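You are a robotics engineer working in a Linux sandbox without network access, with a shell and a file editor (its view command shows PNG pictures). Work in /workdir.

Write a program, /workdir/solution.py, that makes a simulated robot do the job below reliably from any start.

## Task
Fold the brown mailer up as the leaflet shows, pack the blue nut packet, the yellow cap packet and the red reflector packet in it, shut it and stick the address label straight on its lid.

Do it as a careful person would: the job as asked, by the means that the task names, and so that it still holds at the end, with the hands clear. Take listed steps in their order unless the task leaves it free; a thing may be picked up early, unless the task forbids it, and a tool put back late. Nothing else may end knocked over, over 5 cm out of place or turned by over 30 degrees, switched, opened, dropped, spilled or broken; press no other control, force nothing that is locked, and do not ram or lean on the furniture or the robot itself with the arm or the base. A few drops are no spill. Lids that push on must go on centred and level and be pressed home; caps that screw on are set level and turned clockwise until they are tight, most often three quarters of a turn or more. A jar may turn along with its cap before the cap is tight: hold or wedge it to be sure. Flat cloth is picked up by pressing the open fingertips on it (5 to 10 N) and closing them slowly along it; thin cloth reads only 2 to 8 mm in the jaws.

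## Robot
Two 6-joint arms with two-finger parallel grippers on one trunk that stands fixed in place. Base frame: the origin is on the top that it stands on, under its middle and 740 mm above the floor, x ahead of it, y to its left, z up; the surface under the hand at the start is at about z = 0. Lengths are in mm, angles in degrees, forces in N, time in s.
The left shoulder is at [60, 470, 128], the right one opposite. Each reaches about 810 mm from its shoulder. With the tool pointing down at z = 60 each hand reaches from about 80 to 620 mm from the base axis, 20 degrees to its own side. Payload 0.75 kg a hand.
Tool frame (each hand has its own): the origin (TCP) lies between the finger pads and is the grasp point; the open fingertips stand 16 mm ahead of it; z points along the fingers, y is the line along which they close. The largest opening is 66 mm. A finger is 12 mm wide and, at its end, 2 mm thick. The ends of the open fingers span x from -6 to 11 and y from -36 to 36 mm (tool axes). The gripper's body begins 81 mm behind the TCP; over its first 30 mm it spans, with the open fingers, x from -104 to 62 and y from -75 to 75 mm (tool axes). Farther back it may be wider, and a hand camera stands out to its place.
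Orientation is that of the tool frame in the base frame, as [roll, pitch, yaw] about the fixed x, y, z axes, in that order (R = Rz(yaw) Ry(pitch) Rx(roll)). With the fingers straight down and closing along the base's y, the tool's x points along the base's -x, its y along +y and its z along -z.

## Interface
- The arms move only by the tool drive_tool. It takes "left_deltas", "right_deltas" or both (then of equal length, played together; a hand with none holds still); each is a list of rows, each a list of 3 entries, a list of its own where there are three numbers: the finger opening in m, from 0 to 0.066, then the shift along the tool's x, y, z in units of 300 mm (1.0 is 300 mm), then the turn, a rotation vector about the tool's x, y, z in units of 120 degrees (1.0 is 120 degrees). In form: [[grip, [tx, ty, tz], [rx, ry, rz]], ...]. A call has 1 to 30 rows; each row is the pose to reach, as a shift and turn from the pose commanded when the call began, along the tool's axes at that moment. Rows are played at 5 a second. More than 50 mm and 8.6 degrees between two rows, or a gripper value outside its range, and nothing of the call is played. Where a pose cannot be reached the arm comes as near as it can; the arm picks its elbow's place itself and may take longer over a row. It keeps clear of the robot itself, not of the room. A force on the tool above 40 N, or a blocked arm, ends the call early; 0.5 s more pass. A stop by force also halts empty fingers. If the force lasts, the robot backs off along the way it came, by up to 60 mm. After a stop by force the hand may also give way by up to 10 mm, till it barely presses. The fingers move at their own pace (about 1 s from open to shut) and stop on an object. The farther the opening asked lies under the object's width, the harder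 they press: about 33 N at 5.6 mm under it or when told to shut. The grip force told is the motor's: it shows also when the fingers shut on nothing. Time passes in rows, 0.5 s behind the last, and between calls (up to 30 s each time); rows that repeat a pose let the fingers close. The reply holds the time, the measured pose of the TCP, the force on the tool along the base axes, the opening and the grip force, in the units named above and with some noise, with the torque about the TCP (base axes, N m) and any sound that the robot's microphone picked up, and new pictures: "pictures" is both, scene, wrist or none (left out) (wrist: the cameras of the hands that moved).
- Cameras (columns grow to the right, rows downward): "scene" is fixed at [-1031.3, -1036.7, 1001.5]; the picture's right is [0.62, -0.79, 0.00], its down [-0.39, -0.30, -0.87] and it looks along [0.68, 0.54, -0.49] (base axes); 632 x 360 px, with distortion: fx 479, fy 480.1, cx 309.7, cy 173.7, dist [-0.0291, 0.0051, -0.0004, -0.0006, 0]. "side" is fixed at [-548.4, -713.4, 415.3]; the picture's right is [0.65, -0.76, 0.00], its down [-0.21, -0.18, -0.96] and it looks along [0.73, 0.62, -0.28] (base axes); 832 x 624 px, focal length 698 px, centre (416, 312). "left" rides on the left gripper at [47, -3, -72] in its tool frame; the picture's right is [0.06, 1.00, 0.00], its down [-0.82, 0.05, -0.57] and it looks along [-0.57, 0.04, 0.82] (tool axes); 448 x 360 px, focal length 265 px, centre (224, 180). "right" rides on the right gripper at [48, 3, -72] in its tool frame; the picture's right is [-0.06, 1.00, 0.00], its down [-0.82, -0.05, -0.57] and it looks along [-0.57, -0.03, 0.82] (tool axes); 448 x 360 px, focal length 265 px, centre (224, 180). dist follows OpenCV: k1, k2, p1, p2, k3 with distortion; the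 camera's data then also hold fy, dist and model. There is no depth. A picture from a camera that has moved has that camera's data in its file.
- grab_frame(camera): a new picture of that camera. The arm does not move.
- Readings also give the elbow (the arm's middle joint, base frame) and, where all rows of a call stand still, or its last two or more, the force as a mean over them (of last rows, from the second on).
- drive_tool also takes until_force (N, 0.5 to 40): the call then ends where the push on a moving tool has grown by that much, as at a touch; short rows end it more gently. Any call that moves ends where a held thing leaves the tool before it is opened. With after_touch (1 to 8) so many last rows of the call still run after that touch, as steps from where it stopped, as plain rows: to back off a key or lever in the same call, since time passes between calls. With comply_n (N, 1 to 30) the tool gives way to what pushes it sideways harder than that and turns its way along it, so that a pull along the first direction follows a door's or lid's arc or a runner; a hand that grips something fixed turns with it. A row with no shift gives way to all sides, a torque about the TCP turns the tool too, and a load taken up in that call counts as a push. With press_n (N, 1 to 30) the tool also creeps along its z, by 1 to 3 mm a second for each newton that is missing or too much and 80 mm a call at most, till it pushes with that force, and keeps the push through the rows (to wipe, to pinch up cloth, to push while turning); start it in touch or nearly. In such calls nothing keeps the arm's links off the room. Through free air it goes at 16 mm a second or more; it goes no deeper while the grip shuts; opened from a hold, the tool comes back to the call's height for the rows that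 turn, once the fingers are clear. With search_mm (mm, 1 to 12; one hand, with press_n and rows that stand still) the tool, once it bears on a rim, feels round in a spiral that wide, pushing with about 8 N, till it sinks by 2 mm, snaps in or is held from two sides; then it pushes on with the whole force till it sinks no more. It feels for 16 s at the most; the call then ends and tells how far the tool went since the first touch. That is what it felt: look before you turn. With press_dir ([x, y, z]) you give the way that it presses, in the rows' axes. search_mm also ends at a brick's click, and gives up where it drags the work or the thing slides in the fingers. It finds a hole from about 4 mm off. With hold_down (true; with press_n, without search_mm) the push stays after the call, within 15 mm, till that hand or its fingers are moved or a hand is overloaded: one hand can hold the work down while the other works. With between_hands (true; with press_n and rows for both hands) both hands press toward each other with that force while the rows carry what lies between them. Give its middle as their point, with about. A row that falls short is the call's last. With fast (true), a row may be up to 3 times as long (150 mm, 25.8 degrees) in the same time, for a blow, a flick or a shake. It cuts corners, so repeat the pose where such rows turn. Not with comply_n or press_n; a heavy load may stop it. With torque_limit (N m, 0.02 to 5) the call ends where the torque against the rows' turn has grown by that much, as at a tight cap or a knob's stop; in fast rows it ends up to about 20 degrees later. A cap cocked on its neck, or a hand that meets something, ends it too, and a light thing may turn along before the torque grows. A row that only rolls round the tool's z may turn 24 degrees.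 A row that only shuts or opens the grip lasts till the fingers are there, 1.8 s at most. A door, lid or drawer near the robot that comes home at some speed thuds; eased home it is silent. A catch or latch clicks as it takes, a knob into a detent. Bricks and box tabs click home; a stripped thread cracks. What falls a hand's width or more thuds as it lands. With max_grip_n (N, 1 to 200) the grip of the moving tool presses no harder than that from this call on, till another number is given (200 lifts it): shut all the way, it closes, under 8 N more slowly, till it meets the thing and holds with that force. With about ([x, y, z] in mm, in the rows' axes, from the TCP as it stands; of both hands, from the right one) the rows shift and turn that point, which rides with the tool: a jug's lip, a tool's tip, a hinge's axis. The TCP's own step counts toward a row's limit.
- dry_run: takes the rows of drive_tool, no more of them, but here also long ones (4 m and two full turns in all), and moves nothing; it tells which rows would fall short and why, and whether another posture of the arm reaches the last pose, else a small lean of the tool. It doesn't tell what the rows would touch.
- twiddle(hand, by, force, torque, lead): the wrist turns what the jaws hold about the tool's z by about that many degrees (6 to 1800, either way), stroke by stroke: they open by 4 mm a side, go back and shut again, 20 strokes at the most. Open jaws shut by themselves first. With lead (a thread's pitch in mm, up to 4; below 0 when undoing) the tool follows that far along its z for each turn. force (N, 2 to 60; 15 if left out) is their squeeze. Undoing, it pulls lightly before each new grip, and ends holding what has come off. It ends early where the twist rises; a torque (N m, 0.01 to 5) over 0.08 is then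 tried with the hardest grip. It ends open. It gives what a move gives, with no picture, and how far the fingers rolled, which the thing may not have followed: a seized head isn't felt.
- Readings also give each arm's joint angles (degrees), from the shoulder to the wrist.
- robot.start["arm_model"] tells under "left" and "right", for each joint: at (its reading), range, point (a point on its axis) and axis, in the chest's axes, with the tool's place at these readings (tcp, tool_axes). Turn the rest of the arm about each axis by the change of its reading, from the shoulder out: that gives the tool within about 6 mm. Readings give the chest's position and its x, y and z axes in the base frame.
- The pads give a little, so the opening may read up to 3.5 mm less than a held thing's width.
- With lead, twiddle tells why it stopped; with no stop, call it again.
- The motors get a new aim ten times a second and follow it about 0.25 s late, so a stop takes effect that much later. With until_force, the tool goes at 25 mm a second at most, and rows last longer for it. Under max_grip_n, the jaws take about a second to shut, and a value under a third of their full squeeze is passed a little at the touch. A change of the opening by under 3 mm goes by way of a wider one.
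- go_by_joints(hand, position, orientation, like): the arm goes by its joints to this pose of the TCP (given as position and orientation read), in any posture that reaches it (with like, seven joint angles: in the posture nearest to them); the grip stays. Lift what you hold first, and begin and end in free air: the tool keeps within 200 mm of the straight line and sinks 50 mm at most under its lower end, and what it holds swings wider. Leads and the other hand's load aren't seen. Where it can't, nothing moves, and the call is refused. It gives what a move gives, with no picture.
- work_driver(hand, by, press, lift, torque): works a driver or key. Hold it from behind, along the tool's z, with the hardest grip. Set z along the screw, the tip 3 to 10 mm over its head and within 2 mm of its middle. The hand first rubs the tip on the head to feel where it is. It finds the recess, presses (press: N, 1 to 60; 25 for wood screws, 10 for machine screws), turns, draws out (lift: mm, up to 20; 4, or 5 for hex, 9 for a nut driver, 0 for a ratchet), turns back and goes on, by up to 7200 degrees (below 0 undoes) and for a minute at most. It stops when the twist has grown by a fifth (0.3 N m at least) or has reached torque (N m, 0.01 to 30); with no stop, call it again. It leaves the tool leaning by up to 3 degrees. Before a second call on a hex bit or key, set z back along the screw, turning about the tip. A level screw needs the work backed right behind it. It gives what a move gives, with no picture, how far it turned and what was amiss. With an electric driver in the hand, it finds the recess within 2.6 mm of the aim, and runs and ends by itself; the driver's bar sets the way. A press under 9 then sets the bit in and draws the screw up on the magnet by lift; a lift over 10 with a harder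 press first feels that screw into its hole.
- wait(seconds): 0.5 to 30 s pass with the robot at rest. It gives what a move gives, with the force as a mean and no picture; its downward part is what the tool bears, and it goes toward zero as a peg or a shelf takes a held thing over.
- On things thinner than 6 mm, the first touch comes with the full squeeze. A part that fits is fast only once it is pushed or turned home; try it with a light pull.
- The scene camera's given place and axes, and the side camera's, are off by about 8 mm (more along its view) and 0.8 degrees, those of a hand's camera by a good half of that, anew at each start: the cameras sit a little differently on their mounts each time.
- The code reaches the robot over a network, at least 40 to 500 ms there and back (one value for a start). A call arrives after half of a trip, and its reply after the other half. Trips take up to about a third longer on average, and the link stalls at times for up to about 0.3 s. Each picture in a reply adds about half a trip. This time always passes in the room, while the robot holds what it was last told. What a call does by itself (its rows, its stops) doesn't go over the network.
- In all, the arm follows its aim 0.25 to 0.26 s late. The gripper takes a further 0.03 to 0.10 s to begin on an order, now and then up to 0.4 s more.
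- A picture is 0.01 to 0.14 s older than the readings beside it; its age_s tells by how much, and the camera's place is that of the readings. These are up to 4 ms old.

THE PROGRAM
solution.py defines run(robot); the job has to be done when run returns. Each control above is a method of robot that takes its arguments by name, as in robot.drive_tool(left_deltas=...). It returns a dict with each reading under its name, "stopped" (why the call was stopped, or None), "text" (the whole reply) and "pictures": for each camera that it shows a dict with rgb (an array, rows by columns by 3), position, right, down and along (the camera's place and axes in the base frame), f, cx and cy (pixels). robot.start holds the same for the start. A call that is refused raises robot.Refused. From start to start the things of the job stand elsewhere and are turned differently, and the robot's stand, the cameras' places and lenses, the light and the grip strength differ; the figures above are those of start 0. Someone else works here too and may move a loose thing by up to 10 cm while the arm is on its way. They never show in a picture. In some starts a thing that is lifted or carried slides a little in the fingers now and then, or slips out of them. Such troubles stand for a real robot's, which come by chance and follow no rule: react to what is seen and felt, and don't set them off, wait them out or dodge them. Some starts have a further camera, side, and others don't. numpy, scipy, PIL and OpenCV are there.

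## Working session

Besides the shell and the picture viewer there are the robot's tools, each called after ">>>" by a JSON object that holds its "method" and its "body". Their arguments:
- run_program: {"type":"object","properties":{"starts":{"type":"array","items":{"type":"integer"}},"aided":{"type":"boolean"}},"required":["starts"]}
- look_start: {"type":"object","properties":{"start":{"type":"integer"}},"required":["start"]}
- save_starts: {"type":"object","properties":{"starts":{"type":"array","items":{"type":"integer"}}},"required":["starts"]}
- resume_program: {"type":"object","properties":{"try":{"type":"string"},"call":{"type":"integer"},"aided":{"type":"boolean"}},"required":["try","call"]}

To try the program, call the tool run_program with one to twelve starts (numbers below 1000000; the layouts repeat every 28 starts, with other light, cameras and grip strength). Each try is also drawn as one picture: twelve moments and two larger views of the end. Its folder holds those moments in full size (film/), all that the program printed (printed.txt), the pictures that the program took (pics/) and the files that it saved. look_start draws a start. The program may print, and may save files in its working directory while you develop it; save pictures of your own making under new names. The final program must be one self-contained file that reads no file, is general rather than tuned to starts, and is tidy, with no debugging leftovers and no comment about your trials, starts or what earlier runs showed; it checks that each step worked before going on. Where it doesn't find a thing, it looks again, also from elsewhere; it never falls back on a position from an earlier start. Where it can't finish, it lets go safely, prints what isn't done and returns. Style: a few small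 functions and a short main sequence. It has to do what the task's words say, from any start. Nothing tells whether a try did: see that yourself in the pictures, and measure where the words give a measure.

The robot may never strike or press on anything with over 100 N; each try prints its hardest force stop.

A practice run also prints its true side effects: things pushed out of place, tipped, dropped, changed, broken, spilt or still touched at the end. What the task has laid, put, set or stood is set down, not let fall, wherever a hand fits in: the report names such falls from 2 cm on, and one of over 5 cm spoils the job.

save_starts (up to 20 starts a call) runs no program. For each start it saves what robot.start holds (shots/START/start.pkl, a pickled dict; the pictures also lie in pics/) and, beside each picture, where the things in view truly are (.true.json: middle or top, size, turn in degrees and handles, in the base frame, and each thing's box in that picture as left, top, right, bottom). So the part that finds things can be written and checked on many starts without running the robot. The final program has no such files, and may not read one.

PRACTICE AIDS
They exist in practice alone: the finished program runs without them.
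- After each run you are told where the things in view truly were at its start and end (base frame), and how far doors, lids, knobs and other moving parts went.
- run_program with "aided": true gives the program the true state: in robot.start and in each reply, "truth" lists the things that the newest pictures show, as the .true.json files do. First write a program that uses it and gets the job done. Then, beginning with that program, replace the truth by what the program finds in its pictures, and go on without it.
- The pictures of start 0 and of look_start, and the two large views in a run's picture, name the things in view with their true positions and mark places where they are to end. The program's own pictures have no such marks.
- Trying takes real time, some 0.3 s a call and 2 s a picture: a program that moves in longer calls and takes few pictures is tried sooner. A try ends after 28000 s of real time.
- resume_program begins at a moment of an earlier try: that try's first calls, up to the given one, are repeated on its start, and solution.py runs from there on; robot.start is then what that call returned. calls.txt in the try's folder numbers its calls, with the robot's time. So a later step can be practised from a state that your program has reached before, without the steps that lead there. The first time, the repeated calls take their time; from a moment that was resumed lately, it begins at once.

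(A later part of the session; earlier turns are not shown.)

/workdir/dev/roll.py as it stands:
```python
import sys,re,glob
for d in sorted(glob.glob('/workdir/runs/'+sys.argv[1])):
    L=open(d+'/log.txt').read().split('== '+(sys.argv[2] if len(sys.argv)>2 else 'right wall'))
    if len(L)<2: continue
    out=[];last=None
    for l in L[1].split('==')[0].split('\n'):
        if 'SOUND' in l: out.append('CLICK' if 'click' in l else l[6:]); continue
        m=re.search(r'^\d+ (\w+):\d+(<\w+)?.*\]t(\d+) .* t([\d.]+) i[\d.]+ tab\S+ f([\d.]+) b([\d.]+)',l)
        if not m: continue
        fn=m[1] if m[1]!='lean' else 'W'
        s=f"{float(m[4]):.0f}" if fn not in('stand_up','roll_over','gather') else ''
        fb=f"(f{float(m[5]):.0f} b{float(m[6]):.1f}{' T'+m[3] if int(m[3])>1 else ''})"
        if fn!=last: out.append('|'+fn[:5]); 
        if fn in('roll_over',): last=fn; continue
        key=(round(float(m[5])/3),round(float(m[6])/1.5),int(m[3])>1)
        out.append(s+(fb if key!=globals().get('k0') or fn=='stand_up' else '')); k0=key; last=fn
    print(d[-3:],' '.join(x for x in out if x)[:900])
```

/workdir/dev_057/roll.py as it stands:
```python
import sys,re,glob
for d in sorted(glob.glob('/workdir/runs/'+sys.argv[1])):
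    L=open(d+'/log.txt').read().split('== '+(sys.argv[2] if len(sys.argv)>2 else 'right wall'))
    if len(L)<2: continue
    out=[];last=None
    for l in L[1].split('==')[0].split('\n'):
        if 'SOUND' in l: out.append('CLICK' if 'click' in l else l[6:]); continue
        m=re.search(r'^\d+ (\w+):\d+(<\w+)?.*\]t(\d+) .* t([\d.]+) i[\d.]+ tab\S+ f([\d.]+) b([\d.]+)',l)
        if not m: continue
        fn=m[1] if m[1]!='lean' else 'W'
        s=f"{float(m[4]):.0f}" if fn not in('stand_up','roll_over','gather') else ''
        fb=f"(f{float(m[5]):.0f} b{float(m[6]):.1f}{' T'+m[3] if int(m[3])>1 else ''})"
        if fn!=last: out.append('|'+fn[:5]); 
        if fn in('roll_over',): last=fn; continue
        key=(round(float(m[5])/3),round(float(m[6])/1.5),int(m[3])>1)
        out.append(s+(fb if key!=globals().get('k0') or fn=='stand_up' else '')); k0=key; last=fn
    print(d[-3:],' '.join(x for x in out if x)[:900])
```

```bash
cd /workdir; ls; ls dev; wc -l dev/*.py
```

```text
__pycache__
bundle.pkl
cal.pkl
dev
dev_052
dev_054
dev_056
dev_057
dev_old
fing.pkl
parts.py
pics
runs
shots
solution.py
start0
tab.py
arm.py
box.py
chk.py
dbg.py
dry.py
dryx.py
fold.py
geo.py
goods.py
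hands.py
main.py
mk.sh
mont.py
off.py
old
roll.py
see.py
t.py
var.py
   202 dev/arm.py
    67 dev/box.py
    81 dev/chk.py
   103 dev/dbg.py
    61 dev/dry.py
    15 dev/dryx.py
   522 dev/fold.py
   123 dev/geo.py
   227 dev/goods.py
   160 dev/hands.py
    72 dev/main.py
    15 dev/mont.py
    37 dev/off.py
    17 dev/roll.py
   375 dev/see.py
     7 dev/t.py
    13 dev/var.py
  2097 total
```

```bash
cd /workdir; cat dev/main.py dev/goods.py
```

```text
# ---------------------------------------------------------------- the job

TRIES = 3


def withdraw(rig):
    """Lets go of the mailer after a step that failed."""
    for arm in rig.arms:
        arm.bearing = 0
        if arm.goal[2, 3] < 215:
            with suppress(Stopped):
                rig.grip(arm, min(max(arm.gap + 20, 30), OPEN), push=0 * UP, max_grip_n=200)
            for way_out in (back(arm.goal, 60), aloft(arm, arm.goal, arm.goal[2, 3] + 60)):
                with suppress(Trouble):
                    rig.go(arm, way_out)
                    break


def plan(rig, box):
    """The steps: what each is called, what does it, and what shows that it is done."""
    left, right = rig.arms
    label = Slab('address label', (80, 56, 0))
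    blue = Slab('blue nut packet', (70, 45, 16), (209, 12, .33))
    yellow = Slab('yellow cap packet', (80, 46, 16), (45, 6, .47))
    red = Slab('red reflector packet', (75, 40, 16), (1, 10, .38))

    def bent(angle, *names):
        return lambda: all(box.angles[name] > angle for name in names)
    return (
        ('front wall', lambda: front_wall(rig, box), bent(68, 'front')),
        ('back wall', lambda: back_wall(rig, box), bent(64, 'back')),
        ('right ears', lambda: ears(rig, box, right), bent(72, 'right_back_ear', 'right_front_ear')),
        ('right wall', lambda: right_wall(rig, box), lambda: 'right' in box.locked),
        ('left ears', lambda: ears(rig, box, left), bent(72, 'left_back_ear', 'left_front_ear')),
        ('left wall', lambda: left_wall(rig, box), lambda: 'left' in box.locked),
        ('blue packet', lambda: pack(rig, box, blue, -1), lambda: packed(box, blue, -1)),
        ('yellow packet', lambda: pack(rig, box, yellow, 1), lambda: packed(box, yellow, 1)),
        ('red packet', lambda: pack(rig, box, red, 0), lambda: packed(box, red, 0)),
        ('right wing', lambda: wing(rig, box, right), bent(78, 'right_wing')),
        ('left wing', lambda: wing(rig, box, left), bent(78, 'left_wing')),
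        ('tuck flap', lambda: tuck(rig, box), lambda: box.angles['tuck'] > 44 and box.angles['lid'] > 15),
        ('lid', lambda: shut(rig, box), bent(84, 'lid')),
        ('label', lambda: stick_label(rig, box, label), lambda: labelled(box, label)))


def attempt(rig, box, name, do, done):
    for _ in range(TRIES):
        try:
            do()
        except Trouble as trouble:
            print(f'{name}: {trouble}')
            withdraw(rig)
        inspect(rig, box)
        if done():
            return True
    return False


def run(robot):
    rig, box = Rig(robot), Box()
    to_do = list(plan(rig, box))
    try:
        survey(rig, box)
        while to_do and attempt(rig, box, *to_do[0]):
            del to_do[0]
    except (Trouble, robot.Refused) as trouble:
        print(trouble)
        with suppress(robot.Refused):
            withdraw(rig)
    print('Not done: ' + ', '.join(name for name, _, _ in to_do) if to_do else 'The mailer is packed, shut and labelled.')


# ---------------------------------------------------------------- packing and labelling

LABEL_SPOT = np.array([2, -18, LID_LEVEL])      # as the leaflet shows


def peer(rig, arm, target, height=290):
    """A picture of a spot, from above."""
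    out = unit(np.subtract(target, SHOULDER[arm.side]) * (1, 1, 0))
    travel(rig, arm, looking(arm, target + height * (UP - .4 * out), target, np.degrees(np.arctan2(out[1], out[0]))), grip=OPEN, over=170)
    return rig.views(arm)[0]


def locate(rig, thing, level, spots):
    for x, y in spots:
        if spot(thing, peer(rig, rig.right, (x, y, level), 330 - level), level):
            return
    raise Trouble(f'the {thing.name} is not to be seen')


def in_mailer(box, packet):
    """The packet's corners in the mailer's frame."""
    return apply(inv(box.pose) @ packet.pose, packet.corners)


def berth(box, packet, s, tip=0, nose=0):
    """A packet's pose in the mailer's middle or at the side s, tipped about its inner edge and about its front edge."""
    length, width, height = packet.size
    return (box.pose @ shift(3, s * (76 - width), CARD + .5) @ turn('x', tip * s) @ shift(0, s * width / 2, height)
            @ turn('z', 180) @ turn('y', nose, (length / 2, 0, -height)))


def packed(box, packet, s):
    """Whether a packet lies at its berth, out of the way of the wings and the tuck flap."""
    corners, aside = in_mailer(box, packet), apply(inv(berth(box, packet, s)), packet.pose[:3, 3])[1]
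    return abs(aside) < 16 and np.all((corners > (-50.5, -87, -12)) & (corners < (64, 87, 45)))


def way_in(box, pose, s):
    """The poses that lead past the open lid to a pose in the mailer, at its side s."""
    return [shift(*box.way(x, y * s, z)) @ pose for x, y, z in ((-25, -8, 92), (-5, -6, 70), (0, 0, 12), (0, 0, 0))]


def take_packet(rig, box, packet):
    """Gives the tool's pose in the packet's frame, or None if it lies in the mailer already."""
    arm, seen = rig.right, False
    for _ in range(5):
        if not seen:
            locate(rig, packet, 28, ((90, -190), (130, -50), (box.place[0] - 20, box.place[1]), (30, -250), (240, -200)))
        if np.all(np.abs(in_mailer(box, packet).mean(0)[:2]) < (56, 94)):
            return None
        packet.place[3] = (packet.place[3] + 60) % 180 - 60
        aside = packet.pose[:2, 1] @ (-.09, -.11)          # the hand leans away from the robot's post and from the label
        held = aimed((3, 0, -9), (.2, aside, 1), (1, 0, 0))
        travel(rig, arm, shift(0, 0, 60) @ packet.pose @ held, grip=packet.size[1] + 15, over=170)
        seen = follow(packet, rig.views(arm)[0])
        if seen and apart(shift(0, 0, 60) @ packet.pose @ held, arm.goal) < 12:
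            rig.go(arm, shift(0, 0, 22) @ packet.pose @ held, mm=15, free=True)
            rig.go(arm, packet.pose @ held, mm=10)
            rig.grip(arm, 0, 6, max_grip_n=18)
            if abs(arm.gap - packet.size[1]) > 6:
                raise Trouble(f'the fingers have missed the {packet.name}')
            return held
    raise Trouble(f'the {packet.name} does not stay in place')


def slid(rig, packet, held):
    """How far a packet has slid lengthwise in the fingers."""
    view, fits = rig.views(rig.right)[0], [(.7, 0)]
    packet.frame = rig.right.pose @ inv(held)
    for guess in range(-32, 33, 8):
        packet.place[:] = guess, 0, 0, 0, 0
        fits.append((follow(packet, view, (10, 2, 2, 4, 2)), packet.place[0]))
    return np.clip(max(fits)[1], -20, 35)


def carry(rig, box, packet, held, pose):
    """Takes a packet to a pose over the mailer and looks at that again; if this fails, it takes the packet back."""
    arm, source = rig.right, packet.pose @ held
    try:
        rig.go(arm, shift(0, 0, 30) @ source, mm=15)
        travel(rig, arm, pose, over=130, gently=True)
        if not look(rig, box, rig.left):
            inspect(rig, box, rig.left)
    except Trouble as trouble:
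        if not isinstance(trouble, Slipped):
            travel(rig, arm, shift(0, 0, 40) @ source, source, gently=True)
        raise


def lay(rig, box, packet, s, held):
    """Sets a packet down, tipped so that the fingers clear the wall and the camera the lid. Tells whether it is seen there."""
    arm, tip = rig.right, 15 + 35 * s * held[1, 2]
    carry(rig, box, packet, held, way_in(box, berth(box, packet, s, tip) @ held, s)[0])
    off = slid(rig, packet, held)
    path = way_in(box, berth(box, packet, s, tip, .45 * max(off - 6, 0)) @ shift(-off, 0, 0) @ held, s)
    rig.go(arm, *path[:3], free=True, mm=20)
    rig.go(arm, path[3], mm=4)
    rig.go(arm, *[arm.goal] * 4, back(arm.goal, 20), *path[1::-1], grip=packet.size[1] + 7, max_grip_n=200)
    packet.put(berth(box, packet, s))
    return follow(packet, rig.views(arm)[0])


def nudge(rig, box, packet, s):
    """Draws a packet that lies amiss to its berth, under the fingertips, while the other hand holds the mailer down."""
    (holder, arm), (here, there) = rig.arms, (apply(inv(box.pose), T[:3, 3]) for T in (packet.pose, berth(box, packet, s)))

    def on_top(x, y, _):
        return box.pose @ aimed((x, y, here[2]), (np.interp(x, (-25, 5), (0, -.2)), -y / 250, 1), (-1, 0, 0))
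    press(rig, holder, box.pose @ aimed((-30, 92, 65), (0, 1.35, 1), (0, -1, 0)), 12, over=170)
    travel(rig, arm, *way_in(box, on_top(*here), here[1] / 55)[:2], grip=0, over=170)
    press(rig, arm, on_top(*here), 6, over=0)
    rig.go(arm, (arm.goal, arm.aim.push + box.way(*4 * unit((there - here) * (1, 1, 0)))), on_top(*there), mm=4)
    rig.go(arm, (arm.goal, 0 * UP), *way_in(box, arm.goal, s)[2::-1])
    let_up(rig, holder)


def pack(rig, box, packet, s):
    """Puts a packet in the mailer's middle or at the side s."""
    def find_inside():
        locate(rig, packet, 19, [box.place[:2] + (-20, y) for y in (30 * s, 60 * s + 20, -40)])
    held = take_packet(rig, box, packet)
    if held is None or not lay(rig, box, packet, s, held):
        find_inside()
    inspect(rig, box)
    if not packed(box, packet, s):
        nudge(rig, box, packet, s)
        inspect(rig, box)
        find_inside()


def label_hand(pitch, x=-26., z=0.):
    """The tool pinching the label's near end, in the frame of the label as it lies flat."""
    return aimed((x, 0, z), (-np.cos(np.radians(pitch)), 0, np.sin(np.radians(pitch))), (0, 1, 0))


def take_label(rig, label):
    """Pinches the end that stands out from the feeder, and peels the label off. Gives the hand's turn away from the post."""
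    arm = rig.right
    locate(rig, label, 87, ((220, -200), (180, -130), (250, -270)))
    if not follow(label, peer(rig, arm, label.place[:3].copy(), 170), (8, 8, 3, 8, .01)):
        raise Trouble('the label is not clearly seen')
    label.place[3] = (label.place[3] + 90) % 180 - 90
    askew = turn('y', np.interp(label.place[1], (-190, -150), (0, -12)), TIP)
    grasp = label.pose @ label_hand(20) @ askew
    travel(rig, arm, back(grasp, 45), grip=30, over=190)
    rig.go(arm, back(grasp, 32), free=True)
    rig.go(arm, grasp, mm=10)
    rig.grip(arm, 0, 5)
    rig.go(arm, *[label.pose @ label_hand(20, x - 26, z) @ askew for x, z in ((1, 8), (4, 20), (9, 35), (12, 60))], mm=4)
    rig.go(arm, label.pose @ label_hand(31, 50, 80) @ askew, mm=15)
    return askew


def over_lid(rig, box):
    """The left hand's view from straight above the label's place."""
    eye, target = apply(box.pose, [(35, 66, 278), LABEL_SPOT + (10, 0, 0)])
    travel(rig, rig.left, looking(rig.left, eye, target, -80), grip=OPEN, over=200)
    return rig.views(rig.left)[0]


def regrip(rig, box, label, askew):
    """The tool's turn and shift on the label, as the other hand's camera sees them."""
    hinge, view = label_hand(-6, 0), over_lid(rig, box)
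    label.frame = rig.right.pose @ inv(hinge @ askew)
    for label.place[:] in ((26, 0, 0, 0, 0), (36, 0, 0, 0, 0), (26, 12, 0, 0, 0), (26, -12, 0, 0, 0), (16, 0, 0, 0, 0)):
        if follow(label, view, (5, 5, 1, 8, 3), (22, 14, 8, 5, 3)):
            x, y, _, yaw, _ = label.place
            return inv(hinge) @ inv(planar(x, y, yaw) @ shift(-26, 0, 0)) @ hinge @ askew
    raise Trouble('the label is not in the fingers')


def on_label(box, x, y, z=0.):
    return box.pose @ thumb(LABEL_SPOT[0] + x, LABEL_SPOT[1] + y, z)


def lay_label(rig, box, label):
    """Sets the label's far end on the lid, rolls the rest down and lets go of it while the other hand holds it there."""
    helper, arm = rig.arms
    askew = take_label(rig, label)
    if not look(rig, box, helper):
        inspect(rig, box, helper)
    spot_on_lid = box.pose @ shift(*LABEL_SPOT)
    travel(rig, arm, spot_on_lid @ label_hand(31, -14, 58) @ askew, over=170, gently=True)
    askew = regrip(rig, box, label, askew)
    way_down = ((31, -13.5, 50), (31, -13.5, 40), (32, -19, 31), (34, -23.5, 21), (37, -26.5, 12), (40, -28, 6))
    path = [spot_on_lid @ label_hand(*at) @ askew for at in way_down]
    rig.go(arm, path[0], free=True, mm=10)
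    box.labelled = True
    rig.go(arm, *path[1:], mm=3)
    press(rig, helper, on_label(box, 22, 0), 8, over=200)
    rig.go(arm, *[(shift(*box.way(.32 * gap, 0, .38 * gap)) @ path[-1], None, gap) for gap in (4, 8, 8)])
    rig.go(arm, *[shift(*box.way(*way)) @ arm.goal for way in ((-8, 0, 0), (-20, 0, 3))], mm=3)
    rig.go(arm, shift(*box.way(0, -60, 50)) @ arm.goal, shift(*box.way(40, -170, 90)) @ arm.goal)
    let_up(rig, helper, mm=12)


def stick_label(rig, box, label):
    """Lays the label on the lid and dabs it flat."""
    if box.labelled:
        travel(rig, rig.left, on_label(box, 22, 0, 20), grip=0)
    else:
        lay_label(rig, box, label)
    for x, y in ((8, 0), (-6, 0), (-20, 0), (-34, 0), (-33, 20), (-33, -20), (0, -20), (0, 20), (35, 20), (35, 0), (35, -20)):
        lifted, down = on_label(box, x, y, 11), on_label(box, x, y)
        rig.go(rig.left, lifted, down, (down, -6 * UP), (down, 0 * UP), lifted, mm=8)
    box.expect(3, lid=92, tuck=86)
    check_label(rig, box, label)


def check_label(rig, box, label):
    """Finds the label on the lid."""
    view = over_lid(rig, box)
    track(box, [view])
    box.unsure['lid'] = 15
    label.frame, label.place[:] = box.pose, (*LABEL_SPOT, 0, 0)
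    if not follow(label, view, (8, 8, 1, 8, .01), (22, 14, 8, 5, 3)):
        label.put(np.eye(4))
        raise Trouble('the label is not on the lid')


def labelled(box, label):
    """Whether the label lies straight at its place on the shut lid."""
    off = apply(inv(box.pose), label.pose[:3, 3]) - LABEL_SPOT
    askew = (np.degrees(np.arctan2(label.pose[1, 0], label.pose[0, 0])) - box.place[2] + 90) % 180 - 90
    return box.labelled and np.abs(off).max() < 15 and abs(askew) < 5 and box.angles['lid'] > 82
```

```bash
cd /workdir; cp -r dev dev_058; ls runs | tail -14; python3 dev/roll.py '058_*' 'left wall' | cut -c1-260 | head -60
```

```text
057_start134
057_start135
058_start136
058_start137
058_start138
058_start139
058_start140
058_start141
058_start142
058_start143
058_start144
058_start145
058_start146
058_start147
136 |roll_ |close 81(f85 b90.4) 97 98 98 98 |W 74 60 63 CLICK 80 80 80 80 81 81 |press 81
137 |roll_ |close 82 97 98 97 97 |W 80 63 70 70 70 CLICK 80 80 81 81 |press 81
138 |roll_ |close 84 94 96 95 94 |W 74 60 64 69 69 CLICK 81 81 82 82 |press 81
139 |roll_ |close 1 1 1 1 1 |W 1 1 1 CLICK 1 1 1 1 1 1 |press 1
140 |roll_ |close 81 91 93 93 92 |W 72 59 60 CLICK 81 81 81 81 82 82 |press 81
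141 |roll_ |close 1(f86 b89.3) 1 1 1 1 |W 1 1 1 1 1 1 CLICK 1 1 1 |press 1
142 |roll_ |close 1 1 1 1 1 |W 1 1 1 1 1 1 1 1 1 CLICK 1 1 1 |press 1
143 |roll_ |close 77(f85 b89.9) 94 98 98 98 |W 94 79 76 69 63 70 70 70 69 CLICK 81 82 82 |press 82
144 |roll_ |close 83(f86 b90.6) 98 98 98 97 |W 76 65 69 CLICK 80 80 80 80 82 82 |press 82
145 |roll_ |close 80 95 99 98 98 |W 97 96 95 79 69 CLICK 81 82 82 82 82 83 83 |press 83
146 |roll_ |close 80(f83 b90.3) 88 90 91 92 |W 72 62 63 69 CLICK 80 80 80 81 82 |press 81
147 |roll_ |close 80(f85 b90.8) 94 96 97 96 |W 75 63 65 CLICK 80 80 80 80 82 82 |press 82
```

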